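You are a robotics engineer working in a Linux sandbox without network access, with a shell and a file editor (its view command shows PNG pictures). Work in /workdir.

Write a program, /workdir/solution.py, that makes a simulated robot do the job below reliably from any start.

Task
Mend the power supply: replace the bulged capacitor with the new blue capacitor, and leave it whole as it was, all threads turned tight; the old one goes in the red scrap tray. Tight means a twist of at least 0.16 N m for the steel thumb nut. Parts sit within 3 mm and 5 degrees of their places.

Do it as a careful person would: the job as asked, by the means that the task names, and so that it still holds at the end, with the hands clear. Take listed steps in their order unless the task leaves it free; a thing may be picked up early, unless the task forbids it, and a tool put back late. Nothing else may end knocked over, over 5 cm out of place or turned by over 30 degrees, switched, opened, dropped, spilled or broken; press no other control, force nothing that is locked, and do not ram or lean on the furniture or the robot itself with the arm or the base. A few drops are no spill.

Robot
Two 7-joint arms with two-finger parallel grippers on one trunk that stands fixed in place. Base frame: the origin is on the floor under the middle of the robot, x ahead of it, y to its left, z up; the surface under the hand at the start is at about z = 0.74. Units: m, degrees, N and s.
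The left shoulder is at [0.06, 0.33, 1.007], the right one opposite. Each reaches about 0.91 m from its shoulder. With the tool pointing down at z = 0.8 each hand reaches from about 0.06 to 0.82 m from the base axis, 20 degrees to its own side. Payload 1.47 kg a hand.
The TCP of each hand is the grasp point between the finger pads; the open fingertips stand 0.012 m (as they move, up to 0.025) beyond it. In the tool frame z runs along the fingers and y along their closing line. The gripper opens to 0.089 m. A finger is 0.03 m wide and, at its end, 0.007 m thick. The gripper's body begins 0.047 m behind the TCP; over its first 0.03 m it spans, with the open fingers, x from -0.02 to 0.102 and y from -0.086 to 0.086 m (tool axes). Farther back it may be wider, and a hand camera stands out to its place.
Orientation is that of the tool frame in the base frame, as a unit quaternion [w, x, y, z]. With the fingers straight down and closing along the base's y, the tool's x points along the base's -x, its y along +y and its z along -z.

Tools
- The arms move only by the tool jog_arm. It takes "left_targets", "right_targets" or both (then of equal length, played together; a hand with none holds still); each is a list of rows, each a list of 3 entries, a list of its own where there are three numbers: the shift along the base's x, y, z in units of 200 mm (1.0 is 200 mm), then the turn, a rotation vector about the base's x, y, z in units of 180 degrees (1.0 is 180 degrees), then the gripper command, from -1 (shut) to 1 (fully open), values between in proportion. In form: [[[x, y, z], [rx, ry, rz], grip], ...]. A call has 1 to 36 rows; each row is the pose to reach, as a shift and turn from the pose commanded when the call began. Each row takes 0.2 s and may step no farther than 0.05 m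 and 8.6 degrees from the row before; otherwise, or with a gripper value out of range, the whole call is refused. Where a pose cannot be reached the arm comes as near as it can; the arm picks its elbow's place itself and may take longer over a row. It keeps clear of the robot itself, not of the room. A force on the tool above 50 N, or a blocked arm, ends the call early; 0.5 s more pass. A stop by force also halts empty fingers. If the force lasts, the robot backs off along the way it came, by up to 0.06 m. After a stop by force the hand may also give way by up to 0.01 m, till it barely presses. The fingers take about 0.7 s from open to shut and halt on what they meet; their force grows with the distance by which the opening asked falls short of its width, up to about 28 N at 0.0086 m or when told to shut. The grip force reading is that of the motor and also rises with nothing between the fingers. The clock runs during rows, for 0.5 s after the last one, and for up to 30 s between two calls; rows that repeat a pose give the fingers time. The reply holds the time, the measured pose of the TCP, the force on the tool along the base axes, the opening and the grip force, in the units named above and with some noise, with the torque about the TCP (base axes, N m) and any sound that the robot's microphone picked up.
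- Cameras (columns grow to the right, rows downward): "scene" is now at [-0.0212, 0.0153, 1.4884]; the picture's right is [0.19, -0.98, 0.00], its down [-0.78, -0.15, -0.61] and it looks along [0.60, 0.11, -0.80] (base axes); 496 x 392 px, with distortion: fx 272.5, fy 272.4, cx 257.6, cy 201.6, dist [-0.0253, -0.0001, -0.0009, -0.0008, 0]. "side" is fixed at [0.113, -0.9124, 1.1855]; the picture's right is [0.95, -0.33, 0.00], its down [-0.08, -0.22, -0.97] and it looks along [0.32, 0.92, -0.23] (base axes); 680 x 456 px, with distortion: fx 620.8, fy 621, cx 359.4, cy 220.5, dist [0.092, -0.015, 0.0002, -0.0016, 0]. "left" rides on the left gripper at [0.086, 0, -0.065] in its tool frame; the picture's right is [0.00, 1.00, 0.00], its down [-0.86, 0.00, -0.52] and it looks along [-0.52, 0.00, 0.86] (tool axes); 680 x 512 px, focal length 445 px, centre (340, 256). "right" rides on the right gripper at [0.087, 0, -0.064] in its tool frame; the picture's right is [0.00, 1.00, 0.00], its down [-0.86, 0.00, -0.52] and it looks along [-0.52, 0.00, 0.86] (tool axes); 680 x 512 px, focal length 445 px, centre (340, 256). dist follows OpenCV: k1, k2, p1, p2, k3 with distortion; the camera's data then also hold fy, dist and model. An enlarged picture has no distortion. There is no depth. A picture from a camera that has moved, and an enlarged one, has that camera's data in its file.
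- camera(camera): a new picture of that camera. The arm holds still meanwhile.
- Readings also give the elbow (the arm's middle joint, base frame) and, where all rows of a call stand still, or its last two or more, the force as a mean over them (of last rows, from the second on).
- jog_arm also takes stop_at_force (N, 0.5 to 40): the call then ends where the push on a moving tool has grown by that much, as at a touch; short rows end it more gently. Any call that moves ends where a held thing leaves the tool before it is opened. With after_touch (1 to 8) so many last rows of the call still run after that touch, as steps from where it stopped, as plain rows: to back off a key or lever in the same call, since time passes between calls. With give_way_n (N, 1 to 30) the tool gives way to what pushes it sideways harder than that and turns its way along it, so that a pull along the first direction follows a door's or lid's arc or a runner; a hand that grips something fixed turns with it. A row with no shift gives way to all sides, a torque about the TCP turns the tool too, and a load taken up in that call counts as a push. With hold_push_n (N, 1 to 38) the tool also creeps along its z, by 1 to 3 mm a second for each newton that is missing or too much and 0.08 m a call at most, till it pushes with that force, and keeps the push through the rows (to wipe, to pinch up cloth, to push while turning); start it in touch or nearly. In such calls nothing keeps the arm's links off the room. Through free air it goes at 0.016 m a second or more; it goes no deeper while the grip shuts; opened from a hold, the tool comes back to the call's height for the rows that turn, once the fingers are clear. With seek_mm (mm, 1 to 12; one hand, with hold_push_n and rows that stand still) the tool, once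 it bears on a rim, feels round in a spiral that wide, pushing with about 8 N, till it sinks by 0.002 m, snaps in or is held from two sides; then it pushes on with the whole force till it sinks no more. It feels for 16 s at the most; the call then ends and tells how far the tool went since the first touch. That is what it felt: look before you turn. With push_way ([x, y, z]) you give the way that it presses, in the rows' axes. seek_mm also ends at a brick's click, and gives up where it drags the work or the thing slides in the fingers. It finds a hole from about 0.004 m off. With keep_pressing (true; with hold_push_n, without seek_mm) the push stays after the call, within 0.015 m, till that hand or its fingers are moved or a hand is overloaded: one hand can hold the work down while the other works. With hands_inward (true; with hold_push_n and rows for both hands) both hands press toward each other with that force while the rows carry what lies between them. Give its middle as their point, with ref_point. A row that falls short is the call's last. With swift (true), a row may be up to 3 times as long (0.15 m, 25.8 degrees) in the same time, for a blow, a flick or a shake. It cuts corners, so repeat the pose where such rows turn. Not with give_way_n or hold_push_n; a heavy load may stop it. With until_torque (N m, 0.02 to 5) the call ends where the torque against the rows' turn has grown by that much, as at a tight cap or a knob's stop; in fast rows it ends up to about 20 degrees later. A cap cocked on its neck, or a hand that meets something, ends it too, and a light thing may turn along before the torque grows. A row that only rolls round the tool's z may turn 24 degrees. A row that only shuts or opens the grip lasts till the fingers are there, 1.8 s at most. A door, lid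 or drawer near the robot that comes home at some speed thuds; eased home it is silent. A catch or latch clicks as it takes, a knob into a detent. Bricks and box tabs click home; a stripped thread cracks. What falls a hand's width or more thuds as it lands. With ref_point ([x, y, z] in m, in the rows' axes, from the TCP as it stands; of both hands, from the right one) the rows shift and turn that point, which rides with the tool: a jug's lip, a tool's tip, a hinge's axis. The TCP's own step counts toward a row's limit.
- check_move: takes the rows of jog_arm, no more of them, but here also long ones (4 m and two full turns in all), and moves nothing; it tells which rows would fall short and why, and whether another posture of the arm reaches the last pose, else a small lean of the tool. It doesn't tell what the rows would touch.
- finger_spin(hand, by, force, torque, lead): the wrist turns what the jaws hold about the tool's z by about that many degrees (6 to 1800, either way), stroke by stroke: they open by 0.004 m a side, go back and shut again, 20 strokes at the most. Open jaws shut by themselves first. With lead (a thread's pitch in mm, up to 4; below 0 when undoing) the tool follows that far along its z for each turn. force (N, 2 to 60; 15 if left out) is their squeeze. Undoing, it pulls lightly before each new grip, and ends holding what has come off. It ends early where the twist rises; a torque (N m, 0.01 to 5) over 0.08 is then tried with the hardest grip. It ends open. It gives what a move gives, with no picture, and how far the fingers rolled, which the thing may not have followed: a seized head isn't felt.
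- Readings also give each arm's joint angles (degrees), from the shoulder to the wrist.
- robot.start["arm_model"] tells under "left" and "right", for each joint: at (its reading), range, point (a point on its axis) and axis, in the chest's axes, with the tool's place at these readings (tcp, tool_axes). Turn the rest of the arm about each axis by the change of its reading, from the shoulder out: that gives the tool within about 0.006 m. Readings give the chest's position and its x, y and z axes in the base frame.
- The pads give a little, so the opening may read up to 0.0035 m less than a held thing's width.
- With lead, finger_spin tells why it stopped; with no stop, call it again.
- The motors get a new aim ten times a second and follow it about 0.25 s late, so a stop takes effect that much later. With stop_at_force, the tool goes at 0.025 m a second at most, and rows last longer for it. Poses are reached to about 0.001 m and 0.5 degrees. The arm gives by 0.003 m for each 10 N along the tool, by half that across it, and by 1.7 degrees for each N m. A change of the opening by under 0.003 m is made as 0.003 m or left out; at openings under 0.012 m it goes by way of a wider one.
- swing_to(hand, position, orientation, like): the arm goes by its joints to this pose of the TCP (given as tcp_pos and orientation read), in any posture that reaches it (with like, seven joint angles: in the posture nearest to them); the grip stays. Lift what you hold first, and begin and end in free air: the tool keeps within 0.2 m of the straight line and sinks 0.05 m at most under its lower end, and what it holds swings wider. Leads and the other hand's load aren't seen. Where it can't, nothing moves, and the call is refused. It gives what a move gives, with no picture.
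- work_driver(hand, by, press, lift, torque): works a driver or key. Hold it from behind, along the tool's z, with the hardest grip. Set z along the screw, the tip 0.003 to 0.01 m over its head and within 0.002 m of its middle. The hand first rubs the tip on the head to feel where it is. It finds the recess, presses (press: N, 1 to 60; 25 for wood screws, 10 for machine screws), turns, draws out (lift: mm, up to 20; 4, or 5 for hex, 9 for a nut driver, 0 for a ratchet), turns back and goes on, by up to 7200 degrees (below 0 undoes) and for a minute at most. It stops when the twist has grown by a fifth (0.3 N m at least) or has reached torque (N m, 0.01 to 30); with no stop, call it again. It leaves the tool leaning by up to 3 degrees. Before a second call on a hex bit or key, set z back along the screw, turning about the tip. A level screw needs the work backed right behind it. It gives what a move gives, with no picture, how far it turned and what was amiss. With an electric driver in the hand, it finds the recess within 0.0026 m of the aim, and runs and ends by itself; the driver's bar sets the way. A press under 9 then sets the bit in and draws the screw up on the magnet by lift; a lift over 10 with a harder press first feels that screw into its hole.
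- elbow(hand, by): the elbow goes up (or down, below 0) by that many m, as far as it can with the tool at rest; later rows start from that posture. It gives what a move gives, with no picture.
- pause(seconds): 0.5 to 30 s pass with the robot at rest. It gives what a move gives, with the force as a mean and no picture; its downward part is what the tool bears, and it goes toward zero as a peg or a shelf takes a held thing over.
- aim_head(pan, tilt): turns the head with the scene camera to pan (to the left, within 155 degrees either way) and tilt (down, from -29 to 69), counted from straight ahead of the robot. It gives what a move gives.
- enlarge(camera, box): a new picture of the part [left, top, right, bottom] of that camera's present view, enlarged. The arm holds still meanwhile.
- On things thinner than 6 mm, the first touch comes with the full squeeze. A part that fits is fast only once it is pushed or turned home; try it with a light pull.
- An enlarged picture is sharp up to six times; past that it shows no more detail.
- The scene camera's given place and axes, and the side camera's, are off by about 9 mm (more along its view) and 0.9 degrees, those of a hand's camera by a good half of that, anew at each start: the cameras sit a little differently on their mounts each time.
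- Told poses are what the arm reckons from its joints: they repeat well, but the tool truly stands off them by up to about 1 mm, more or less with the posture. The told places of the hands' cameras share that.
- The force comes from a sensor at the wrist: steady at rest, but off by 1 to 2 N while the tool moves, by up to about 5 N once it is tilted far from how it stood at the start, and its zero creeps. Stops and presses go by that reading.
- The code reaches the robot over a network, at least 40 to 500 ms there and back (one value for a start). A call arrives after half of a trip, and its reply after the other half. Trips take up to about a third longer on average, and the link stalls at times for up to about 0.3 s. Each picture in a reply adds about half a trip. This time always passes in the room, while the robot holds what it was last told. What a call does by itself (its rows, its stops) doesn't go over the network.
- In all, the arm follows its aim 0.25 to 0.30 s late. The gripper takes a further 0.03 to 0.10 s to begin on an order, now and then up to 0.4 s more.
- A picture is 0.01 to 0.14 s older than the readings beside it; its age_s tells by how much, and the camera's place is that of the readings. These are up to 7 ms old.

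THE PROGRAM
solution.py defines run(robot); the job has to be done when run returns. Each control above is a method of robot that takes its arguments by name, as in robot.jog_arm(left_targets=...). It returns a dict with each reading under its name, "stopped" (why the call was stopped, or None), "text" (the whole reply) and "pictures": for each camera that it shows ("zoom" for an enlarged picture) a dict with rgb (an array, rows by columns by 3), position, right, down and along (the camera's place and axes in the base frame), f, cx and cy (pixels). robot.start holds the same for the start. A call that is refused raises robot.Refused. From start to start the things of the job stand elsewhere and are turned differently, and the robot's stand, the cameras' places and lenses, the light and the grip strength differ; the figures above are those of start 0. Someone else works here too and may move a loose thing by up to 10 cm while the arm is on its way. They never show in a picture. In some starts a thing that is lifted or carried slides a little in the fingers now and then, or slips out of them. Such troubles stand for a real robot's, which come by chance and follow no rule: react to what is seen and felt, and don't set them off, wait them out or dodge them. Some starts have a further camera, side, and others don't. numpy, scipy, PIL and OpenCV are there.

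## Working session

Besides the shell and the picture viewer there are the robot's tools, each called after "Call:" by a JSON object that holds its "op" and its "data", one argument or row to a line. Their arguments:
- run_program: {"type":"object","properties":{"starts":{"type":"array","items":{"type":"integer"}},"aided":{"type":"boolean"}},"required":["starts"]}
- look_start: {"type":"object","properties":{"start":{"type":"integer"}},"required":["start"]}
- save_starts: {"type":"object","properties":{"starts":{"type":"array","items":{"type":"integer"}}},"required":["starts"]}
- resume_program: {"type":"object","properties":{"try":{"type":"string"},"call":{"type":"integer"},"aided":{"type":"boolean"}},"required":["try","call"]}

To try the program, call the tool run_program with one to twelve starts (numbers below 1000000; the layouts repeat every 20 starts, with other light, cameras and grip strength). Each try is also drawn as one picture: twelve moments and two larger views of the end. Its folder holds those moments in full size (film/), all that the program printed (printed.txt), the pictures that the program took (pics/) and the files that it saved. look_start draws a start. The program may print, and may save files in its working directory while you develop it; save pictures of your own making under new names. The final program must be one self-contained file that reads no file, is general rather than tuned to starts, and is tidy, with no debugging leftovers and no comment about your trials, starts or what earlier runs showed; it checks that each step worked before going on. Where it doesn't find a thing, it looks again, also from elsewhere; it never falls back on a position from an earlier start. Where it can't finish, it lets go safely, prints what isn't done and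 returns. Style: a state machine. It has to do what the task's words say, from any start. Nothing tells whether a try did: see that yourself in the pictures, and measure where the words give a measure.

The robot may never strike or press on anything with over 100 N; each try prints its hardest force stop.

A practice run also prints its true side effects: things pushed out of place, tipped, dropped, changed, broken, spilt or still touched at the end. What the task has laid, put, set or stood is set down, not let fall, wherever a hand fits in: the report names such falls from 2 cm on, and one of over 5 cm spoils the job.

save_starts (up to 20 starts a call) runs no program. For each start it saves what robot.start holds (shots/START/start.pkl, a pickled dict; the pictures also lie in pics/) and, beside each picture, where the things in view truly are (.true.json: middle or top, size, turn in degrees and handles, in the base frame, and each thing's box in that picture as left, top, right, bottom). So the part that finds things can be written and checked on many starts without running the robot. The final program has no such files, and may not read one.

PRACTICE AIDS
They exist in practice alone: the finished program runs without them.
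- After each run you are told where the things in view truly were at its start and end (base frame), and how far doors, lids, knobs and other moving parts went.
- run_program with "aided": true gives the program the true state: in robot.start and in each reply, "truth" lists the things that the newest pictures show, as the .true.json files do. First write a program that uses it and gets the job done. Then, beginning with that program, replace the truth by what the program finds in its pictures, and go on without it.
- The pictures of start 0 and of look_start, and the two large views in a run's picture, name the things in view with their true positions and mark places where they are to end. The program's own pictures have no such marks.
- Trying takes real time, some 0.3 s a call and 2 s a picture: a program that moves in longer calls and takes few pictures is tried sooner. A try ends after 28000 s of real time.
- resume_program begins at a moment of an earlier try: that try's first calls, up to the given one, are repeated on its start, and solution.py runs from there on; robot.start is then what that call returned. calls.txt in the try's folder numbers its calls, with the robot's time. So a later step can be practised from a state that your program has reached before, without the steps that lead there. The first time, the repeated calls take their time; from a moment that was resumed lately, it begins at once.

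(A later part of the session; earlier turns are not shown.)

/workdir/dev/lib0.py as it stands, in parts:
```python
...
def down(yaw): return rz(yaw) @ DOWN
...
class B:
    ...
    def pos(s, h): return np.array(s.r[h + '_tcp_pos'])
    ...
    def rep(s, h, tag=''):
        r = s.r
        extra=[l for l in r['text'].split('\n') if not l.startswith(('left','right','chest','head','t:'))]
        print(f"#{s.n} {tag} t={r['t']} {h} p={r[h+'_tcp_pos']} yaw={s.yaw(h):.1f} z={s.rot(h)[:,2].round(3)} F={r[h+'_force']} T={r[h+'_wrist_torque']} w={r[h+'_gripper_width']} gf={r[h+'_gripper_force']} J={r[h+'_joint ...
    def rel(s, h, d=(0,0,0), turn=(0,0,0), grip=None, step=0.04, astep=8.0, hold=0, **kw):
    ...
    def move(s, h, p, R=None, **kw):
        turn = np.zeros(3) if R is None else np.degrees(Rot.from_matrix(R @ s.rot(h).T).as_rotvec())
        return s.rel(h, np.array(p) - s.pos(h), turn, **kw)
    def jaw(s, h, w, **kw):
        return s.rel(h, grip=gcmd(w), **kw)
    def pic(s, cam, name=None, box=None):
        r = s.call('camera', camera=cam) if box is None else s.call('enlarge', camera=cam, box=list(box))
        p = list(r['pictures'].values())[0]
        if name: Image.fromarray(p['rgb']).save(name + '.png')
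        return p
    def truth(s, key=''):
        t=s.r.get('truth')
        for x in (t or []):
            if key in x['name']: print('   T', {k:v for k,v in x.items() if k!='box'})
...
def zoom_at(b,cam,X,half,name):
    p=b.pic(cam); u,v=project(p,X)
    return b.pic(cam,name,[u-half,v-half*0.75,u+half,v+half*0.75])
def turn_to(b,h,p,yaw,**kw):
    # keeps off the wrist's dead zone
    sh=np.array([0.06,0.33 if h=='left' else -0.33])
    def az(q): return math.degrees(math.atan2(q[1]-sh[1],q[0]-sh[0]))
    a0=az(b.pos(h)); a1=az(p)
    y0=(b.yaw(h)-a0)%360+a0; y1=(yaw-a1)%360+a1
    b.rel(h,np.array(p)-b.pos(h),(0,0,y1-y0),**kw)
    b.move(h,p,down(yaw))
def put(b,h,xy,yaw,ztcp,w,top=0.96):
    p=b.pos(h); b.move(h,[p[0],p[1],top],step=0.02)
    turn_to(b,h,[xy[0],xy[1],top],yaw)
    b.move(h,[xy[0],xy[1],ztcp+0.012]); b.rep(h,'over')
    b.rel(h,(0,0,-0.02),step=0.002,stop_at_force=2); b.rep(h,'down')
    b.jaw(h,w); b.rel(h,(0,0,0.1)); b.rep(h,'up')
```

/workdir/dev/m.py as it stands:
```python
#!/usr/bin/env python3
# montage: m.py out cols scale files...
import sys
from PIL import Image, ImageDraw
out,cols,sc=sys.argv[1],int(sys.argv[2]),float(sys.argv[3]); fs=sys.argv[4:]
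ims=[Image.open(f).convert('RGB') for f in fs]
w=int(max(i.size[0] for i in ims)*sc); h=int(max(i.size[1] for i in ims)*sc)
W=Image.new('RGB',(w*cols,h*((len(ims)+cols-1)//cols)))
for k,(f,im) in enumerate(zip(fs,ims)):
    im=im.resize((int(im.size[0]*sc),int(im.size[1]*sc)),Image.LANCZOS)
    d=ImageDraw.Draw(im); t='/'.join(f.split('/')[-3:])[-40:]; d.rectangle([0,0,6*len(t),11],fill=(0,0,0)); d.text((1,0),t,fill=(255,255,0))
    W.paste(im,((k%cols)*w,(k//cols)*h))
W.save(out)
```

Call:
{"op": "resume_program", "data": {
  "try": "003_start0",
  "call": 31,
  "aided": true
}}

```text
start 0: the program crashed; ended at 441 s after 30 calls; force stops 0; side effects: none; picture: runs/004_start0/film.png
truly, at the start (base frame, m): green capacitor cover middle [0.545, 0.165, 0.821], turned -90.0 degrees; blue capacitor middle [0.457, 0.005, 0.753], turned -39.0 degrees; steel thumb nut middle [0.545, 0.247, 0.858], turned -90.0 degrees; steel thumb nut middle [0.545, 0.083, 0.858], turned -90.0 degrees; red scrap tray top [0.424, 0.287, 0.744], turned -81.0 degrees; small plywood block middle [0.55, -0.04, 0.749], turned -90.0 degrees; red scrap tray middle [0.424, 0.287, 0.754], turned -81.0 degrees; power supply chassis middle [0.59, 0.165, 0.8], turned -90.0 degrees
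truly, at the end (base frame, m): red insulating strip middle [0.545, 0.165, 0.846], turned -90.0 degrees; green capacitor cover middle [0.545, 0.165, 0.821], turned -90.0 degrees; blue capacitor middle [0.457, 0.005, 0.753], turned -39.0 degrees; steel thumb nut middle [0.33, 0.18, 0.747], turned 87.0 degrees; steel thumb nut middle [0.33, 0.1, 0.747], turned -91.0 degrees; red scrap tray top [0.424, 0.287, 0.744], turned -81.0 degrees; power supply chassis middle [0.59, 0.165, 0.8], turned -90.0 degrees; red scrap tray middle [0.424, 0.287, 0.754], turned -81.0 degrees; small plywood block middle [0.55, -0.04, 0.749], turned -90.0 degrees; power supply leaflet middle [0.864, 0.125, 0.873], turned -94.0 degrees
9 -0.    -1.   ] F=[-0.7, 0.2, -0.8] T=[-0.03, -0.1, -0.01] w=0.024 gf=28.2 J=[35.4, 18.9, -9.4, 105.8, 4.0, 56.0, 155.0] stop=it has come off its thread and is still held ['fingers rolled: -360.0', 'strokes: 3', 'stopped: it has come off its thread and is still held']
#21 over t=428.3 left p=[0.3296, 0.101, 0.778] yaw=-89.8 z=[-0.     0.003 -1.   ] F=[-0.3, 0.2, -0.7] T=[-0.03, -0.03, 0.0] w=0.024 gf=28.4 J=[40.0, 1.2, 0.4, 152.8, -0.5, 26.1, 131.0] stop=None []
#22 down t=430.3 left p=[0.3298, 0.0999, 0.768] yaw=-89.8 z=[ 0.001  0.004 -1.   ] F=[0.0, 0.2, -0.4] T=[-0.04, -0.02, 0.0] w=0.024 gf=27.5 J=[40.0, 3.3, 0.5, 152.8, -0.5, 24.0, 131.2] stop=stopped in row 7 (left hand): the force on the tool changed by as much as was asked; the commanded pose now lies on the row's line, as far along as the tool got ["stopped in row 7 (left hand): the force on the tool changed by as much as was asked; the commanded pose now lies on the row's line, as far along as the tool got"]
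#24 up t=432.6 left p=[0.3296, 0.1006, 0.8678] yaw=-89.8 z=[ 0.004  0.004 -1.   ] F=[-0.2, 0.3, -0.5] T=[-0.05, -0.03, -0.01] w=0.0499 gf=0.1 J=[39.3, -13.6, 1.2, 149.0, 0.1, 44.5, 130.6] stop=None []
Traceback (most recent call last):
  File "solution.py", line 89, in run
    turn_to(b,h,c+[0,0,0.12],90,grip=1); b.pic(h,'cover_bare'); zoom_at(b,h,[0.545,0.083,0.851],50,'stud0'); zoom_at(b,h,[0.545,0.247,0.851],50,'stud1'); b.truth()
                                                                ~~~~~~~^^^^^^^^^^^^^^^^^^^^^^^^^^^^^^^^^^^^
  File "solution.py", line 59, in zoom_at
    return b.pic(cam,name,[u-half,v-half*0.75,u+half,v+half*0.75])
           ~~~~~^^^^^^^^^^^^^^^^^^^^^^^^^^^^^^^^^^^^^^^^^^^^^^^^^^
  File "solution.py", line 46, in pic
    r = s.call('camera', camera=cam) if box is None else s.call('enlarge', camera=cam, box=list(box))
                                                         ~~~~~~^^^^^^^^^^^^^^^^^^^^^^^^^^^^^^^^^^^^^^
  File "solution.py", line 16, in call
    r = getattr(s.robot, name)(**kw); s.n+=1
Refused: -35.29471661800213 is not a number from 0 to 512
```

```bash
cd /workdir; tail -8 runs/004_start0/calls.txt; python3 - <<'EOF'
s=open('dev/lib0.py').read()
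s=s.replace("    return b.pic(cam,name,[u-half,v-half*0.75,u+half,v+half*0.75])","    H,W=p['rgb'].shape[:2]; u=float(np.clip(u,half,W-half)); v=float(np.clip(v,half*.75,H-half*.75))\n    return b.pic(cam,name,[u-half,v-half*0.75,u+half,v+half*0.75])")
s=s.replace("stop={r['stopped']} {extra}\")","{[e[:70] for e in extra]}\")")
open('dev/lib0.py','w').write(s)
EOF
cat > dev/e2.py <<'EOF'
def run(robot):
    b=B(robot); h='left'; b.grip[h]=1
    c=np.array([0.545,0.165,0.851])
    b.pic(h,'cover_bare');  zoom_at(b,h,[0.545,0.247,0.851],50,'stud1'); b.truth()
    zoom_at(b,'side',[0.545,0.083,0.851],50,'stud_side')
    b.move(h,c+[0,0,0.0]); b.jaw(h,0); b.rep(h,'cover'); b.pic(h,'cover_held')
    b.rel(h,(0,0,0.02),step=0.004); b.rep(h,'lift');
    b.rel(h,(0,0,0.07),step=0.01); b.rep(h,'lift'); b.pic(h,'cover_up'); zoom_at(b,'side',c,80,'cover_side'); b.truth('cover')
    put(b,h,(0.33,-0.08),90,0.80,0.088)
    b.rel(h,(0,0,0.08))
    turn_to(b,h,c+[0,0,0.12],90,grip=1); b.pic(h,'strip'); b.truth()
    zoom_at(b,'side',c,60,'strip_side')
EOF
cat dev/lib0.py dev/e2.py > solution.py
```

```text
53 430.3 s jog_arm
54 431.3 s jog_arm
55 432.6 s jog_arm
56 433.8 s jog_arm
57 439.1 s jog_arm
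58 439.9 s jog_arm
59 440.0 s camera
60 440.4 s camera
```

Call:
{"op": "resume_program", "data": {
  "try": "004_start0",
  "call": 58,
  "aided": true
}}

```text
start 0: the program ran to its end; ended at 465 s after 26 calls; force stops 0; side effects: none; picture: runs/005_start0/film.png
truly, at the start (base frame, m): green capacitor cover middle [0.545, 0.165, 0.821], turned -90.0 degrees; blue capacitor middle [0.457, 0.005, 0.753], turned -39.0 degrees; steel thumb nut middle [0.545, 0.247, 0.858], turned -90.0 degrees; steel thumb nut middle [0.545, 0.083, 0.858], turned -90.0 degrees; red scrap tray top [0.424, 0.287, 0.744], turned -81.0 degrees; small plywood block middle [0.55, -0.04, 0.749], turned -90.0 degrees; red scrap tray middle [0.424, 0.287, 0.754], turned -81.0 degrees; power supply chassis middle [0.59, 0.165, 0.8], turned -90.0 degrees
truly, at the end (base frame, m): aluminium clamp bar middle [0.545, 0.165, 0.841], turned -90.0 degrees; red insulating strip middle [0.545, 0.165, 0.846], turned -90.0 degrees; green capacitor cover middle [0.329, -0.081, 0.77], turned -90.0 degrees; blue capacitor middle [0.545, 0.211, 0.811], turned -90.0 degrees; blue capacitor middle [0.457, 0.005, 0.753], turned -39.0 degrees; blue capacitor middle [0.545, 0.119, 0.811], turned -90.0 degrees; steel thumb nut middle [0.33, 0.18, 0.747], turned 87.0 degrees; steel thumb nut middle [0.33, 0.1, 0.747], turned -91.0 degrees; bulged capacitor middle [0.545, 0.165, 0.811], turned -90.0 degrees; red scrap tray top [0.424, 0.287, 0.744], turned -81.0 degrees; power supply chassis middle [0.59, 0.165, 0.8], turned -90.0 degrees; red scrap tray middle [0.424, 0.287, 0.754], turned -81.0 degrees; small plywood block middle [0.55, -0.04, 0.749], turned -90.0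 degrees; power supply leaflet middle [0.864, 0.125, 0.873], turned -94.0 degrees
7.7 left p=[0.3294, -0.0803, 0.7999] yaw=90.2 z=[-0.006  0.003 -1.   ] F=[-0.3, 0.6, -2.3] T=[-0.09, -0.05, 0.0] w=0.056 gf=28.4 J=[61.8, 18.6, -5.3, 123.2, 3.0, 38.5, -35.4] ['stopped in row 8 (left hand): the force on the tool changed by as much']
#20 up t=460.2 left p=[0.3294, -0.0797, 0.8988] yaw=90.2 z=[-0.003 -0.    -1.   ] F=[0.0, 0.1, -0.8] T=[0.0, 0.0, 0.0] w=0.0883 gf=0.1 J=[61.2, 8.4, -4.8, 118.5, 1.1, 53.3, -34.0] []
   T {'name': 'aluminium clamp bar', 'centre': [0.545, 0.165, 0.841], 'size': [0.184, 0.028, 0.006], 'yaw': -90.0, 'tilt': 0, 'foot_top_z': [0.838, 0.844]}
   T {'name': 'red insulating strip', 'centre': [0.545, 0.165, 0.846], 'size': [0.19, 0.047, 0.004], 'yaw': -90.0, 'tilt': 0, 'foot_top_z': [0.844, 0.848]}
   T {'name': 'green capacitor cover', 'centre': [0.329, -0.081, 0.77], 'size': [0.2, 0.056, 0.06], 'yaw': -90.0, 'tilt': 0, 'foot_top_z': [0.74, 0.8]}
   T {'name': 'blue capacitor', 'centre': [0.545, 0.211, 0.811], 'size': [0.027, 0.027, 0.054], 'yaw': -90.0, 'tilt': 0, 'foot_top_z': [0.784, 0.838]}
   T {'name': 'blue capacitor', 'centre': [0.457, 0.005, 0.753], 'size': [0.027, 0.027, 0.054], 'yaw': -39.0, 'tilt': 90, 'foot_top_z': [0.74, 0.767]}
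   T {'name': 'blue capacitor', 'centre': [0.545, 0.119, 0.811], 'size': [0.027, 0.027, 0.054], 'yaw': -90.0, 'tilt': 0, 'foot_top_z': [0.784, 0.838]}
   T {'name': 'steel thumb nut', 'centre': [0.33, 0.18, 0.747], 'size': [0.024, 0.024, 0.014], 'yaw': 87.0, 'tilt': 0, 'foot_top_z': [0.74, 0.754]}
   T {'name': 'steel thumb nut', 'centre': [0.33, 0.1, 0.747], 'size': [0.024, 0.024, 0.014], 'yaw': -91.0, 'tilt': 0, 'foot_top_z': [0.74, 0.754]}
   T {'name': 'bulged capacitor', 'centre': [0.545, 0.165, 0.811], 'size': [0.027, 0.027, 0.054], 'yaw': -90.0, 'tilt': 0, 'foot_top_z': [0.784, 0.838]}
   T {'name': 'red scrap tray', 'top': [0.424, 0.287, 0.744], 'size': [0.12, 0.09], 'yaw': -81.0}
   T {'name': 'power supply chassis', 'centre': [0.59, 0.165, 0.8], 'size': [0.27, 0.17, 0.12], 'yaw': -90.0, 'tilt': 0, 'foot_top_z': [0.74, 0.86]}
   T {'name': 'red scrap tray', 'centre': [0.424, 0.287, 0.754], 'size': [0.13, 0.1, 0.028], 'yaw': -81.0, 'tilt': 0, 'foot_top_z': [0.74, 0.768]}
   T {'name': 'small plywood block', 'centre': [0.55, -0.04, 0.749], 'size': [0.07, 0.07, 0.018], 'yaw': -90.0, 'tilt': 0, 'foot_top_z': [0.74, 0.758]}
   T {'name': 'power supply leaflet', 'centre': [0.864, 0.125, 0.873], 'size': [0.42, 0.193, 0.265], 'yaw': -94.0, 'tilt': 0, 'foot_top_z': [0.74, 1.005]}
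```

```bash
cd /workdir/runs/005_start0; ../../dev/m.py ../../dev/v.png 3 0.8 cover_bare.png stud1.png stud_side.png cover_held.png cover_up.png cover_side.png strip.png strip_side.png ../004_start0/nut_table.png; cat calls.txt | tail -1; grep -v "^   T" printed.txt | cut -c1-200
```

```text
84 465.2 s enlarge
#7 cover t=444.6 left p=[0.545, 0.1657, 0.8501] yaw=90.0 z=[ 0.003  0.003 -1.   ] F=[-0.3, 0.3, 0.0] T=[0.07, 0.0, 0.03] w=0.056 gf=28.1 J=[39.9, 17.4, -22.3, 116.7, 8.8, 47.3, -77.4] []
#9 lift t=446.7 left p=[0.5449, 0.1651, 0.8707] yaw=90.0 z=[ 0.003  0.    -1.   ] F=[-0.6, 0.2, -1.8] T=[-0.03, -0.1, 0.0] w=0.056 gf=27.7 J=[40.1, 15.4, -22.6, 115.7, 7.4, 50.1, -76.5] []
#10 lift t=448.9 left p=[0.545, 0.1656, 0.9412] yaw=90.0 z=[ 0.003  0.    -1.   ] F=[-0.2, 0.3, -1.7] T=[-0.05, -0.03, -0.01] w=0.056 gf=28.0 J=[40.0, 9.9, -22.6, 110.1, 4.2, 60.6, -74.3] []
#17 over t=455.4 left p=[0.3293, -0.0803, 0.8129] yaw=90.2 z=[-0.003 -0.    -1.   ] F=[-0.3, 0.1, -1.9] T=[-0.02, -0.05, 0.0] w=0.056 gf=27.8 J=[62.1, 17.0, -5.6, 123.0, 2.8, 40.2, -35.2] []
#18 down t=457.7 left p=[0.3294, -0.0803, 0.7999] yaw=90.2 z=[-0.006  0.003 -1.   ] F=[-0.3, 0.6, -2.3] T=[-0.09, -0.05, 0.0] w=0.056 gf=28.4 J=[61.8, 18.6, -5.3, 123.2, 3.0, 38.5, -35.4] ['stopped in
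#20 up t=460.2 left p=[0.3294, -0.0797, 0.8988] yaw=90.2 z=[-0.003 -0.    -1.   ] F=[0.0, 0.1, -0.8] T=[0.0, 0.0, 0.0] w=0.0883 gf=0.1 J=[61.2, 8.4, -4.8, 118.5, 1.1, 53.3, -34.0] []
```

View /workdir/dev/v.png

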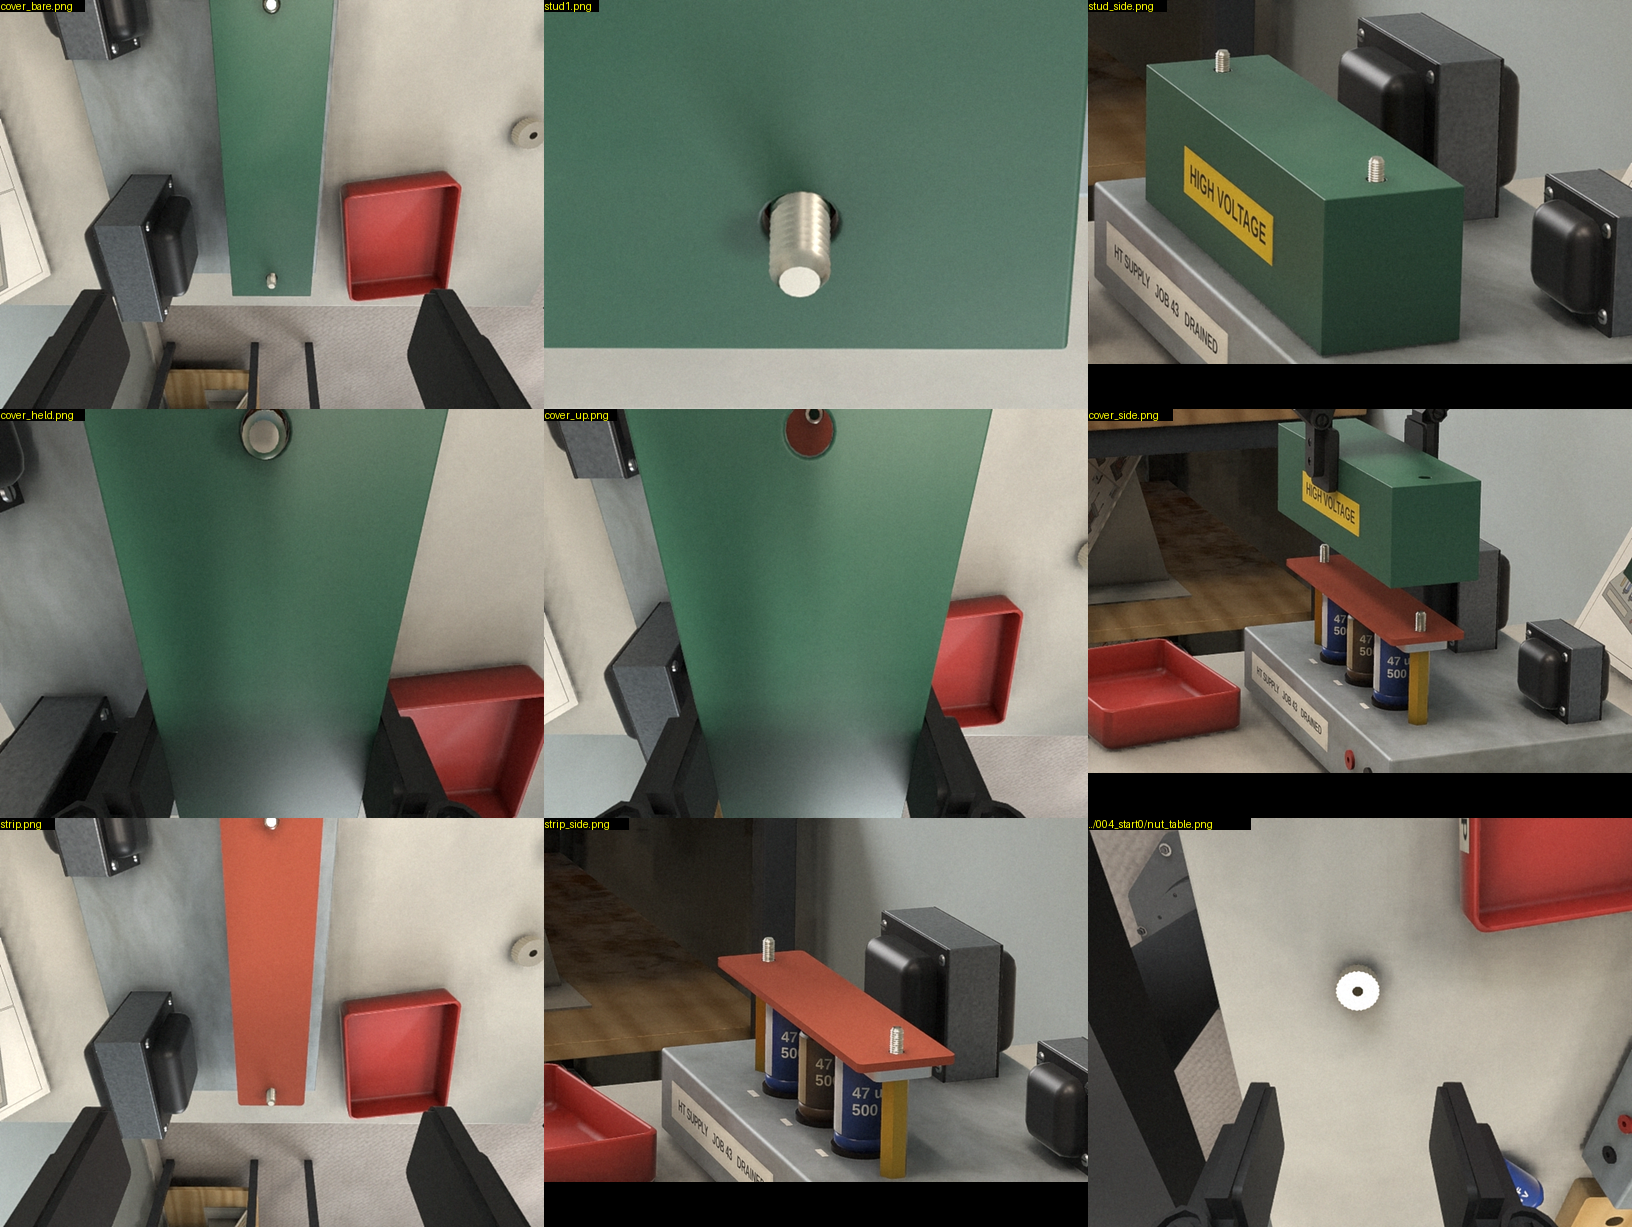

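```bash
cd /workdir; cat > dev/e3.py <<'EOF'
def run(robot):
    b=B(robot); h='right'
    b.move(h,[0.36,-0.32,0.80],down(-30))
    for w in (0.0888,0.075,0.065,0.056,0.047,0.036,0.027,0.015,0.0):
        b.jaw(h,w); b.move(h,[0.36,-0.32,0.772]); b.rel(h,(0,0,-0.03),step=0.002,stop_at_force=2); print(w,b.r[h+'_gripper_width'],b.pos(h),b.r[h+'_force']); b.rel(h,(0,0,0.02))
    b.move(h,[0.36,-0.35,1.05],grip=1)
    h='left'
    c=np.array([0.545,0.165,0.8445])
    b.jaw(h,0.06); b.move(h,c+[0,0,0.04]);  b.move(h,c+[0,0,0.0225]); b.move(h,c+[0,0,0.0225]); b.jaw(h,0.044); b.rep(h,'strip'); b.pic(h,'strip_held')
    zoom_at(b,'side',c,60,'strip_side')
    b.rel(h,(0,0,0.03),step=0.004); b.rep(h,'lift'); b.pic(h,'strip_up'); b.truth('strip')
    put(b,h,(0.41,-0.10),90,0.762,0.06); b.truth('strip')
    b.rel(h,(0,0,0.08))
    turn_to(b,h,c+[0,0,0.12],90,grip=1); b.pic(h,'bar'); 
    c=np.array([0.545,0.165,0.8385])
    b.jaw(h,0.04); b.move(h,c+[0,0,0.04]);  b.move(h,c+[0,0,0.025]); b.move(h,c+[0,0,0.025]); b.jaw(h,0.0); b.rep(h,'bar'); b.pic(h,'bar_held')
    b.rel(h,(0,0,0.03),step=0.004); b.rep(h,'lift'); b.pic(h,'bar_up'); b.truth('bar')
    put(b,h,(0.27,0.14),90,0.765,0.04); b.truth('bar'); b.pic(h,'bar_table')
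    b.rel(h,(0,0,0.08))
    turn_to(b,h,c+[0,0,0.10],90,grip=1); b.pic(h,'caps'); zoom_at(b,h,c,140,'caps_z'); zoom_at(b,'side',c,60,'caps_side')
EOF
cat dev/lib0.py dev/e3.py > solution.py
```

```text
(no output)
```

Call:
{"op": "resume_program", "data": {
  "try": "005_start0",
  "call": 84,
  "aided": true
}}

```text
start 0: the program ran to its end; ended at 563 s after 83 calls; force stops 0; side effects: none; picture: runs/006_start0/film.png
truly, at the start (base frame, m): green capacitor cover middle [0.545, 0.165, 0.821], turned -90.0 degrees; blue capacitor middle [0.457, 0.005, 0.753], turned -39.0 degrees; steel thumb nut middle [0.545, 0.247, 0.858], turned -90.0 degrees; steel thumb nut middle [0.545, 0.083, 0.858], turned -90.0 degrees; red scrap tray top [0.424, 0.287, 0.744], turned -81.0 degrees; small plywood block middle [0.55, -0.04, 0.749], turned -90.0 degrees; red scrap tray middle [0.424, 0.287, 0.754], turned -81.0 degrees; power supply chassis middle [0.59, 0.165, 0.8], turned -90.0 degrees
truly, at the end (base frame, m): aluminium clamp bar middle [0.271, 0.14, 0.743], turned -90.0 degrees; red insulating strip middle [0.411, -0.1, 0.742], turned -90.0 degrees; green capacitor cover middle [0.324, -0.081, 0.77], turned -91.0 degrees; blue capacitor middle [0.545, 0.211, 0.811], turned -90.0 degrees; blue capacitor middle [0.457, 0.005, 0.753], turned -39.0 degrees; blue capacitor middle [0.545, 0.119, 0.811], turned -90.0 degrees; steel thumb nut middle [0.33, 0.18, 0.747], turned 87.0 degrees; steel thumb nut middle [0.33, 0.1, 0.747], turned -91.0 degrees; bulged capacitor middle [0.545, 0.165, 0.811], turned -90.0 degrees; red scrap tray top [0.424, 0.287, 0.744], turned -81.0 degrees; power supply chassis middle [0.59, 0.165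, 0.8], turned -90.0 degrees; red scrap tray middle [0.424, 0.287, 0.754], turned -81.0 degrees; small plywood block middle [0.55, -0.04, 0.749], turned -90.0 degrees; power supply leaflet middle [0.864, 0.125, 0.873], turned -94.0 degrees
15.2, -18.0, 115.9, 5.9, 49.6, -75.2] []
#47 lift t=522.7 left p=[0.545, 0.1649, 0.8976] yaw=90.2 z=[ 0.004  0.001 -1.   ] F=[0.0, 0.3, -0.9] T=[-0.04, -0.01, 0.0] w=0.0472 gf=18.6 J=[35.9, 12.7, -18.1, 113.8, 4.6, 54.0, -74.3] []
   T {'name': 'red insulating strip', 'centre': [0.545, 0.165, 0.876], 'size': [0.19, 0.047, 0.004], 'yaw': -90.0, 'tilt': 0, 'foot_top_z': [0.874, 0.878]}
#52 over t=529.6 left p=[0.4096, -0.0996, 0.7739] yaw=89.8 z=[ 0.  0. -1.] F=[-0.1, 0.1, -0.6] T=[-0.02, -0.01, 0.0] w=0.0467 gf=18.6 J=[55.9, 31.3, -5.5, 108.3, 4.3, 40.7, -42.1] []
#53 down t=531.4 left p=[0.4107, -0.0996, 0.7667] yaw=89.8 z=[-0.003  0.    -1.   ] F=[0.4, 0.6, 0.0] T=[-0.08, 0.03, 0.0] w=0.0467 gf=18.3 J=[55.6, 32.2, -5.2, 108.1, 4.3, 39.9, -42.3] ['stopped in row 6 (left hand): the force on the tool changed by as much']
#55 up t=533.9 left p=[0.4096, -0.1001, 0.8675] yaw=89.8 z=[ 0.  0. -1.] F=[-0.3, 0.3, -0.4] T=[-0.04, -0.04, 0.0] w=0.06 gf=0.1 J=[55.4, 22.1, -5.1, 105.1, 2.4, 53.0, -40.8] []
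   T {'name': 'red insulating strip', 'centre': [0.411, -0.1, 0.742], 'size': [0.19, 0.047, 0.004], 'yaw': -90.0, 'tilt': 0, 'foot_top_z': [0.74, 0.744]}
#64 bar t=543.6 left p=[0.5443, 0.1643, 0.8635] yaw=90.3 z=[-0.001 -0.001 -1.   ] F=[0.0, 0.1, -0.9] T=[0.0, -0.01, 0.02] w=0.028 gf=28.1 J=[36.4, 15.7, -18.5, 116.0, 6.6, 49.2, -75.5] []
#66 lift t=546.3 left p=[0.5442, 0.1647, 0.8934] yaw=90.3 z=[ 0.001 -0.001 -1.   ] F=[-0.1, 0.1, -1.4] T=[-0.01, -0.01, 0.0] w=0.028 gf=27.9 J=[36.4, 13.0, -18.6, 114.1, 5.2, 53.5, -74.5] []
   T {'name': 'aluminium clamp bar', 'centre': [0.544, 0.165, 0.871], 'size': [0.184, 0.028, 0.006], 'yaw': -90.0, 'tilt': 1, 'foot_top_z': [0.868, 0.874]}
#71 over t=552.6 left p=[0.2697, 0.1401, 0.7763] yaw=89.8 z=[-0.004 -0.001 -1.   ] F=[-0.4, 0.4, -1.7] T=[-0.05, -0.05, -0.01] w=0.028 gf=28.0 J=[45.5, -10.7, -3.8, 166.7, -1.3, 24.0, -47.3] []
#72 down t=554.8 left p=[0.2704, 0.1397, 0.7656] yaw=89.8 z=[-0.001 -0.001 -1.   ] F=[0.2, -0.2, -0.4] T=[0.06, 0.0, -0.01] w=0.028 gf=27.8 J=[45.5, -7.7, -3.8, 166.7, -1.1, 21.0, -47.4] ['stopped in row 8 (left hand): the force on the tool changed by as much']
#74 up t=557.1 left p=[0.2696, 0.1397, 0.8657] yaw=89.8 z=[ 0.001 -0.004 -1.   ] F=[-0.5, 0.3, -0.5] T=[-0.04, -0.06, -0.01] w=0.0403 gf=0.1 J=[44.7, -29.3, -2.8, 162.1, -1.7, 47.1, -46.7] []
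   T {'name': 'aluminium clamp bar', 'centre': [0.271, 0.14, 0.743], 'size': [0.184, 0.028, 0.006], 'yaw': -90.0, 'tilt': 0, 'foot_top_z': [0.74, 0.746]}
```

```bash
cd /workdir/runs/006_start0; ../../dev/m.py ../../dev/v.png 3 0.8 strip_held.png strip_side.png strip_up.png bar.png bar_held.png bar_table.png caps.png caps_z.png caps_side.png; cat calls.txt | tail -1; head -16 printed.txt | cut -c1-200
```

```text
167 562.6 s enlarge
0.0888 0.0888 [ 0.3601 -0.3202  0.7522] [0.2, 0.1, 0.5]
0.075 0.0749 [ 0.3603 -0.3199  0.7572] [0.6, 0.2, 0.8]
0.065 0.0648 [ 0.3607 -0.3194  0.7598] [0.2, 0.3, 0.7]
0.056 0.056 [ 0.36   -0.3201  0.7618] [0.2, 0.2, 1.3]
0.047 0.0467 [ 0.3605 -0.3194  0.7634] [0.3, -0.1, 0.8]
0.036 0.036 [ 0.3604 -0.3205  0.7644] [0.0, 0.1, 0.1]
0.027 0.0269 [ 0.3603 -0.3197  0.7648] [0.3, 0.2, 0.7]
0.015 0.0147 [ 0.3605 -0.3199  0.7652] [0.1, 0.0, 0.7]
0.0 0.0 [ 0.3601 -0.3195  0.7642] [0.1, 0.5, 0.6]
#43 strip t=519.5 left p=[0.5446, 0.1648, 0.8676] yaw=90.2 z=[ 0.003  0.003 -1.   ] F=[-0.3, 0.2, -0.3] T=[-0.03, -0.04, 0.0] w=0.0472 gf=18.4 J=[35.9, 15.2, -18.0, 115.9, 5.9, 49.6, -75.2] []
#47 lift t=522.7 left p=[0.545, 0.1649, 0.8976] yaw=90.2 z=[ 0.004  0.001 -1.   ] F=[0.0, 0.3, -0.9] T=[-0.04, -0.01, 0.0] w=0.0472 gf=18.6 J=[35.9, 12.7, -18.1, 113.8, 4.6, 54.0, -74.3] []
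   T {'name': 'red insulating strip', 'centre': [0.545, 0.165, 0.876], 'size': [0.19, 0.047, 0.004], 'yaw': -90.0, 'tilt': 0, 'foot_top_z': [0.874, 0.878]}
#52 over t=529.6 left p=[0.4096, -0.0996, 0.7739] yaw=89.8 z=[ 0.  0. -1.] F=[-0.1, 0.1, -0.6] T=[-0.02, -0.01, 0.0] w=0.0467 gf=18.6 J=[55.9, 31.3, -5.5, 108.3, 4.3, 40.7, -42.1] []
#53 down t=531.4 left p=[0.4107, -0.0996, 0.7667] yaw=89.8 z=[-0.003  0.    -1.   ] F=[0.4, 0.6, 0.0] T=[-0.08, 0.03, 0.0] w=0.0467 gf=18.3 J=[55.6, 32.2, -5.2, 108.1, 4.3, 39.9, -42.3] ['stopped in r
#55 up t=533.9 left p=[0.4096, -0.1001, 0.8675] yaw=89.8 z=[ 0.  0. -1.] F=[-0.3, 0.3, -0.4] T=[-0.04, -0.04, 0.0] w=0.06 gf=0.1 J=[55.4, 22.1, -5.1, 105.1, 2.4, 53.0, -40.8] []
   T {'name': 'red insulating strip', 'centre': [0.411, -0.1, 0.742], 'size': [0.19, 0.047, 0.004], 'yaw': -90.0, 'tilt': 0, 'foot_top_z': [0.74, 0.744]}
```

View /workdir/dev/v.png

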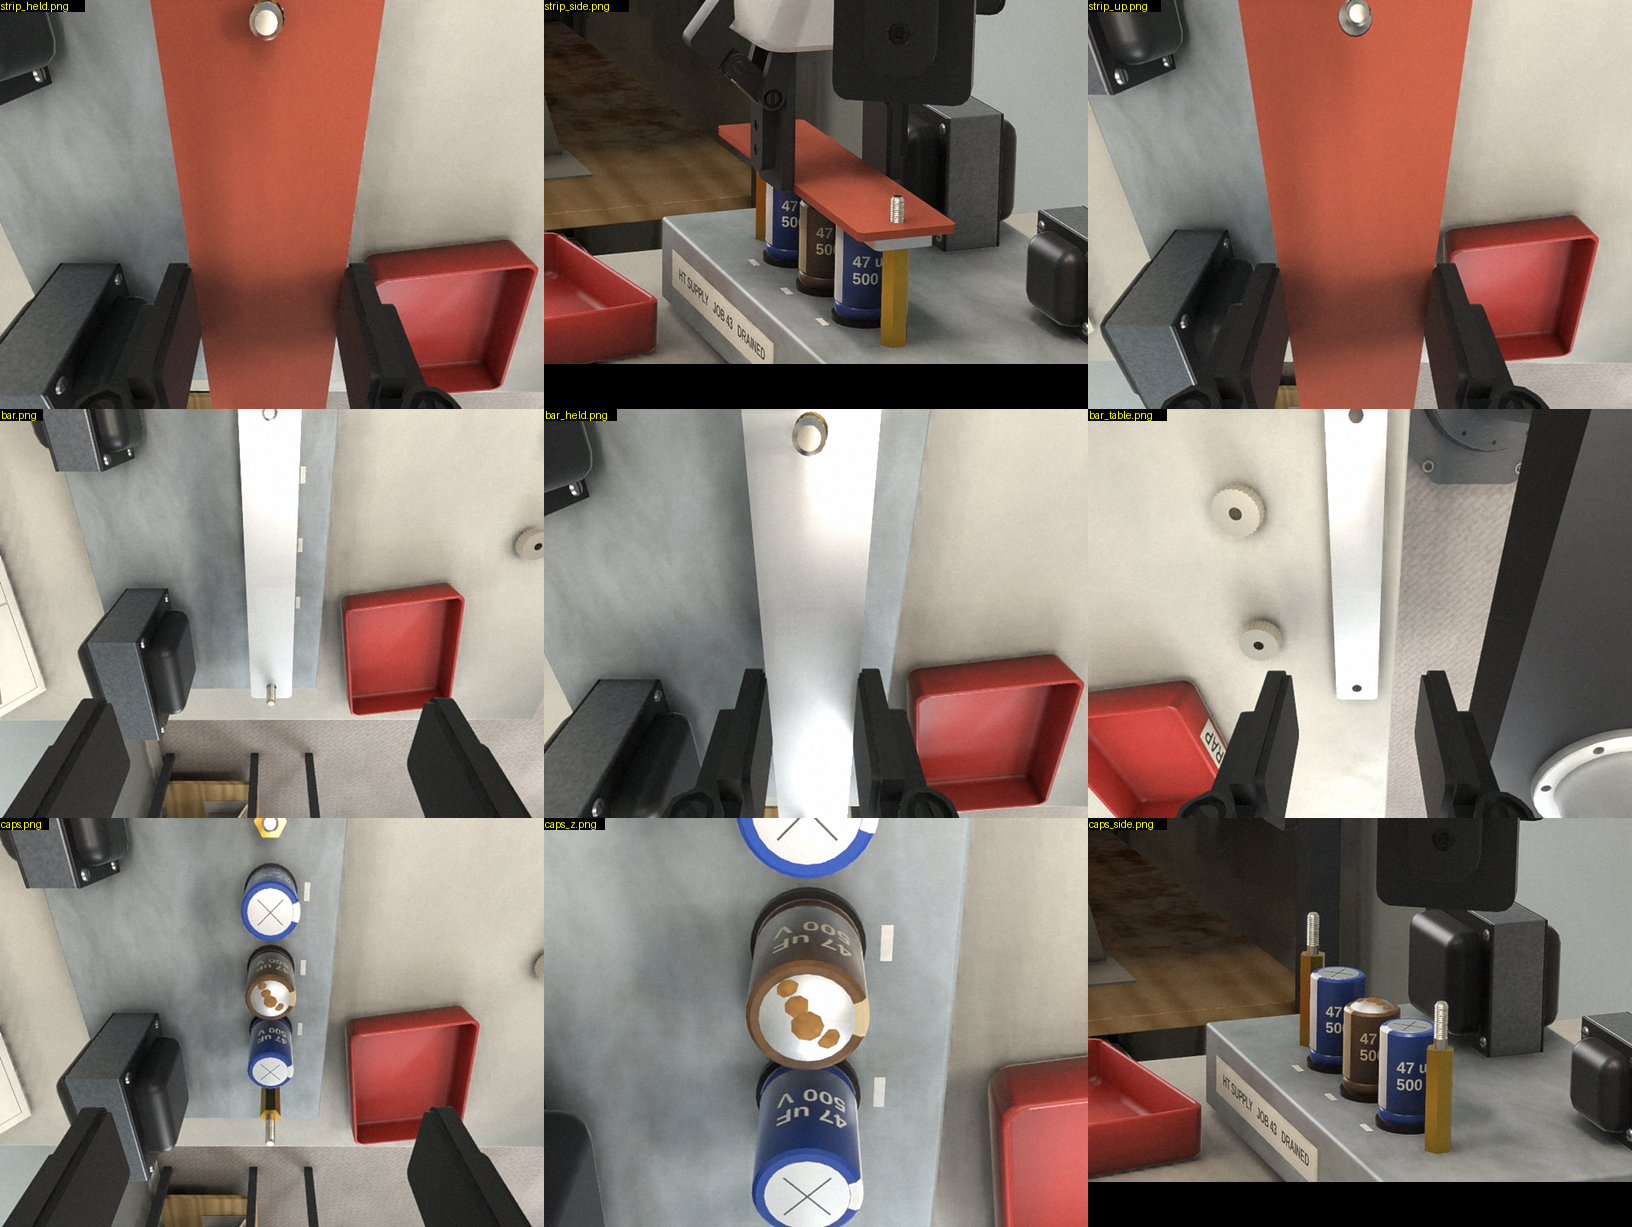

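```bash
cd /workdir; cat > dev/e4.py <<'EOF'
def run(robot):
    b=B(robot); h='left'
    c=np.array([0.545,0.165,0.838])
    b.jaw(h,0.045); b.move(h,c+[0,0,0.03]);  b.move(h,c+[0,0,0.0],step=0.01); b.move(h,c+[0,0,0.0]); b.jaw(h,0.0); b.rep(h,'cap'); b.pic(h,'old_held')
    for i in range(8):
        b.rel(h,(0,0,0.0015)); b.rep(h,'pull')
    b.rel(h,(0,0,0.05)); b.rep(h,'up'); b.pic(h,'old_up'); b.truth('bulged');zoom_at(b,'side',c,50,'old_side')
    b.move(h,[0.424,0.287,0.92],down(100)); 
    b.move(h,[0.424,0.287,0.81]); b.rel(h,(0,0,-0.02),step=0.002,stop_at_force=2); b.rep(h,'down'); b.jaw(h,0.04); b.rep(h,'open'); b.rel(h,(0,0,0.1)); b.truth('bulged'); b.pic(h,'old_tray')
    b.move(h,c+[0,0.05,0.1],down(90)); b.pic(h,'socket'); zoom_at(b,h,[0.545,0.165,0.795],50,'socket_z')
    b.move(h,c+[0,0.03,0.05],down(90)); zoom_at(b,h,[0.545,0.165,0.795],70,'socket_z2'); zoom_at(b,'side',[0.545,0.165,0.795],50,'socket_side')
    b.move(h,[0.4,0.35,1.05]); 
    h='right'
    turn_to(b,h,[0.457,0.005,0.88],-39); b.pic(h,'new'); zoom_at(b,h,[0.457,0.005,0.753],100,'new_z'); b.truth('blue')
EOF
cat dev/lib0.py dev/e4.py > solution.py
```

```text
(no output)
```

Call:
{"op": "resume_program", "data": {
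  "try": "006_start0",
  "call": 167,
  "aided": true
}}

```text
start 0: the program ran to its end; ended at 599 s after 39 calls; force stops 0; side effects: none; picture: runs/007_start0/film.png
truly, at the start (base frame, m): green capacitor cover middle [0.545, 0.165, 0.821], turned -90.0 degrees; blue capacitor middle [0.457, 0.005, 0.753], turned -39.0 degrees; steel thumb nut middle [0.545, 0.247, 0.858], turned -90.0 degrees; steel thumb nut middle [0.545, 0.083, 0.858], turned -90.0 degrees; red scrap tray top [0.424, 0.287, 0.744], turned -81.0 degrees; small plywood block middle [0.55, -0.04, 0.749], turned -90.0 degrees; red scrap tray middle [0.424, 0.287, 0.754], turned -81.0 degrees; power supply chassis middle [0.59, 0.165, 0.8], turned -90.0 degrees
truly, at the end (base frame, m): aluminium clamp bar middle [0.271, 0.14, 0.743], turned -90.0 degrees; red insulating strip middle [0.411, -0.1, 0.742], turned -90.0 degrees; green capacitor cover middle [0.324, -0.081, 0.77], turned -91.0 degrees; blue capacitor middle [0.545, 0.211, 0.811], turned -90.0 degrees; blue capacitor middle [0.457, 0.005, 0.753], turned -39.0 degrees; blue capacitor middle [0.545, 0.119, 0.811], turned -90.0 degrees; steel thumb nut middle [0.33, 0.18, 0.747], turned 87.0 degrees; steel thumb nut middle [0.33, 0.1, 0.747], turned -91.0 degrees; bulged capacitor middle [0.425, 0.287, 0.771], turned -80.0 degrees; red scrap tray top [0.424, 0.287, 0.744], turned -81.0 degrees; small plywood block middle [0.55, -0.04, 0.749], turned -90.0 degrees; power supply chassis middle [0.59, 0.165, 0.8], turned -90.0 degrees; red scrap tray middle [0.424, 0.287, 0.754], turned -81.0 degrees; power supply leaflet middle [0.864, 0.125, 0.873], turned -94.0 degrees
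1] yaw=90.2 z=[ 0.003  0.    -1.   ] F=[1.1, -0.6, -10.7] T=[-0.11, -0.19, 0.0] w=0.0269 gf=28.2 J=[35.6, 18.1, -17.7, 117.4, 7.6, 45.4, -76.4] []
#10 pull t=572.3 left p=[0.5445, 0.165, 0.8404] yaw=90.2 z=[ 0.001  0.001 -1.   ] F=[0.4, -0.2, -10.6] T=[-0.1, -0.13, 0.0] w=0.0269 gf=27.7 J=[35.6, 17.9, -17.7, 117.2, 7.5, 45.8, -76.4] []
#11 pull t=573.9 left p=[0.5447, 0.1651, 0.8456] yaw=90.2 z=[ 0.006  0.    -1.   ] F=[1.2, 1.0, 2.0] T=[-0.02, -0.1, 0.0] w=0.0269 gf=28.3 J=[35.8, 17.3, -17.8, 117.2, 7.1, 46.2, -76.0] ['heard: pop']
#12 pull t=574.8 left p=[0.5446, 0.165, 0.8455] yaw=90.2 z=[ 0.006  0.    -1.   ] F=[3.2, 0.7, -0.4] T=[-0.04, -0.16, 0.0] w=0.0269 gf=28.0 J=[35.8, 17.2, -17.8, 117.3, 7.0, 46.1, -75.9] []
#13 pull t=576.4 left p=[0.5449, 0.1653, 0.8486] yaw=90.2 z=[ 0. -0. -1.] F=[-0.2, 0.4, -0.7] T=[-0.05, -0.04, 0.0] w=0.0269 gf=27.7 J=[35.6, 17.2, -17.7, 116.7, 7.0, 47.1, -76.0] []
#14 pull t=577.3 left p=[0.5447, 0.1654, 0.8503] yaw=90.2 z=[ 0.003  0.    -1.   ] F=[-0.2, 0.3, -0.7] T=[-0.04, -0.03, 0.0] w=0.0269 gf=27.8 J=[35.6, 17.0, -17.8, 116.7, 7.0, 47.2, -76.0] []
#15 up t=578.3 left p=[0.5448, 0.1653, 0.8998] yaw=90.2 z=[ 0. -0. -1.] F=[0.2, 0.2, -1.1] T=[-0.03, 0.02, -0.01] w=0.0269 gf=28.3 J=[35.7, 12.6, -18.0, 113.5, 4.7, 54.6, -74.4] []
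   T {'name': 'bulged capacitor', 'centre': [0.545, 0.165, 0.872], 'size': [0.027, 0.027, 0.054], 'yaw': -90.0, 'tilt': 0, 'foot_top_z': [0.845, 0.899]}
#21 down t=584.4 left p=[0.4246, 0.2871, 0.7984] yaw=99.8 z=[ 0.003  0.    -1.   ] F=[-0.1, 0.2, -0.6] T=[-0.02, -0.02, 0.0] w=0.0269 gf=27.4 J=[30.3, -0.6, -23.7, 149.9, -0.5, 30.6, -73.1] ['stopped in row 8 (left hand): the force on the tool changed by as much']
#22 open t=585.5 left p=[0.4246, 0.2871, 0.7984] yaw=99.8 z=[ 0.003  0.    -1.   ] F=[0.0, 0.2, -0.3] T=[-0.02, 0.0, -0.01] w=0.0397 gf=0.1 J=[30.3, -0.6, -23.7, 149.9, -0.5, 30.6, -73.1] []
   T {'name': 'bulged capacitor', 'centre': [0.425, 0.287, 0.771], 'size': [0.027, 0.027, 0.054], 'yaw': -80.0, 'tilt': 0, 'foot_top_z': [0.744, 0.798]}
   T {'name': 'blue capacitor', 'centre': [0.545, 0.211, 0.811], 'size': [0.027, 0.027, 0.054], 'yaw': -90.0, 'tilt': 0, 'foot_top_z': [0.784, 0.838]}
   T {'name': 'blue capacitor', 'centre': [0.457, 0.005, 0.753], 'size': [0.027, 0.027, 0.054], 'yaw': -39.0, 'tilt': 90, 'foot_top_z': [0.74, 0.767]}
   T {'name': 'blue capacitor', 'centre': [0.545, 0.119, 0.811], 'size': [0.027, 0.027, 0.054], 'yaw': -90.0, 'tilt': 0, 'foot_top_z': [0.784, 0.838]}
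```

```bash
cd /workdir/runs/007_start0; ../../dev/m.py ../../dev/v.png 3 0.8 old_held.png old_up.png old_side.png old_tray.png socket.png socket_z.png socket_z2.png new.png new_z.png; cat calls.txt | tail -1; head -10 printed.txt | sed 's/J=\[[^]]*\]//' | cut -c1-200
```

```text
206 599.0 s enlarge
#5 cap t=568.5 left p=[0.5449, 0.1651, 0.838] yaw=90.2 z=[ 0.001  0.001 -1.   ] F=[-1.1, 0.4, -0.1] T=[-0.05, -0.09, -0.01] w=0.0269 gf=27.4  []
#7 pull t=569.8 left p=[0.5449, 0.1651, 0.838] yaw=90.2 z=[ 0.001  0.001 -1.   ] F=[0.0, -0.2, -2.8] T=[-0.05, -0.11, 0.01] w=0.0269 gf=27.8  []
#8 pull t=570.6 left p=[0.5448, 0.1651, 0.838] yaw=90.2 z=[ 0.001  0.001 -1.   ] F=[1.2, -0.6, -7.8] T=[-0.08, -0.18, 0.0] w=0.0269 gf=28.0  []
#9 pull t=571.4 left p=[0.5448, 0.1651, 0.8381] yaw=90.2 z=[ 0.003  0.    -1.   ] F=[1.1, -0.6, -10.7] T=[-0.11, -0.19, 0.0] w=0.0269 gf=28.2  []
#10 pull t=572.3 left p=[0.5445, 0.165, 0.8404] yaw=90.2 z=[ 0.001  0.001 -1.   ] F=[0.4, -0.2, -10.6] T=[-0.1, -0.13, 0.0] w=0.0269 gf=27.7  []
#11 pull t=573.9 left p=[0.5447, 0.1651, 0.8456] yaw=90.2 z=[ 0.006  0.    -1.   ] F=[1.2, 1.0, 2.0] T=[-0.02, -0.1, 0.0] w=0.0269 gf=28.3  ['heard: pop']
#12 pull t=574.8 left p=[0.5446, 0.165, 0.8455] yaw=90.2 z=[ 0.006  0.    -1.   ] F=[3.2, 0.7, -0.4] T=[-0.04, -0.16, 0.0] w=0.0269 gf=28.0  []
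#13 pull t=576.4 left p=[0.5449, 0.1653, 0.8486] yaw=90.2 z=[ 0. -0. -1.] F=[-0.2, 0.4, -0.7] T=[-0.05, -0.04, 0.0] w=0.0269 gf=27.7  []
#14 pull t=577.3 left p=[0.5447, 0.1654, 0.8503] yaw=90.2 z=[ 0.003  0.    -1.   ] F=[-0.2, 0.3, -0.7] T=[-0.04, -0.03, 0.0] w=0.0269 gf=27.8  []
#15 up t=578.3 left p=[0.5448, 0.1653, 0.8998] yaw=90.2 z=[ 0. -0. -1.] F=[0.2, 0.2, -1.1] T=[-0.03, 0.02, -0.01] w=0.0269 gf=28.3  []
```

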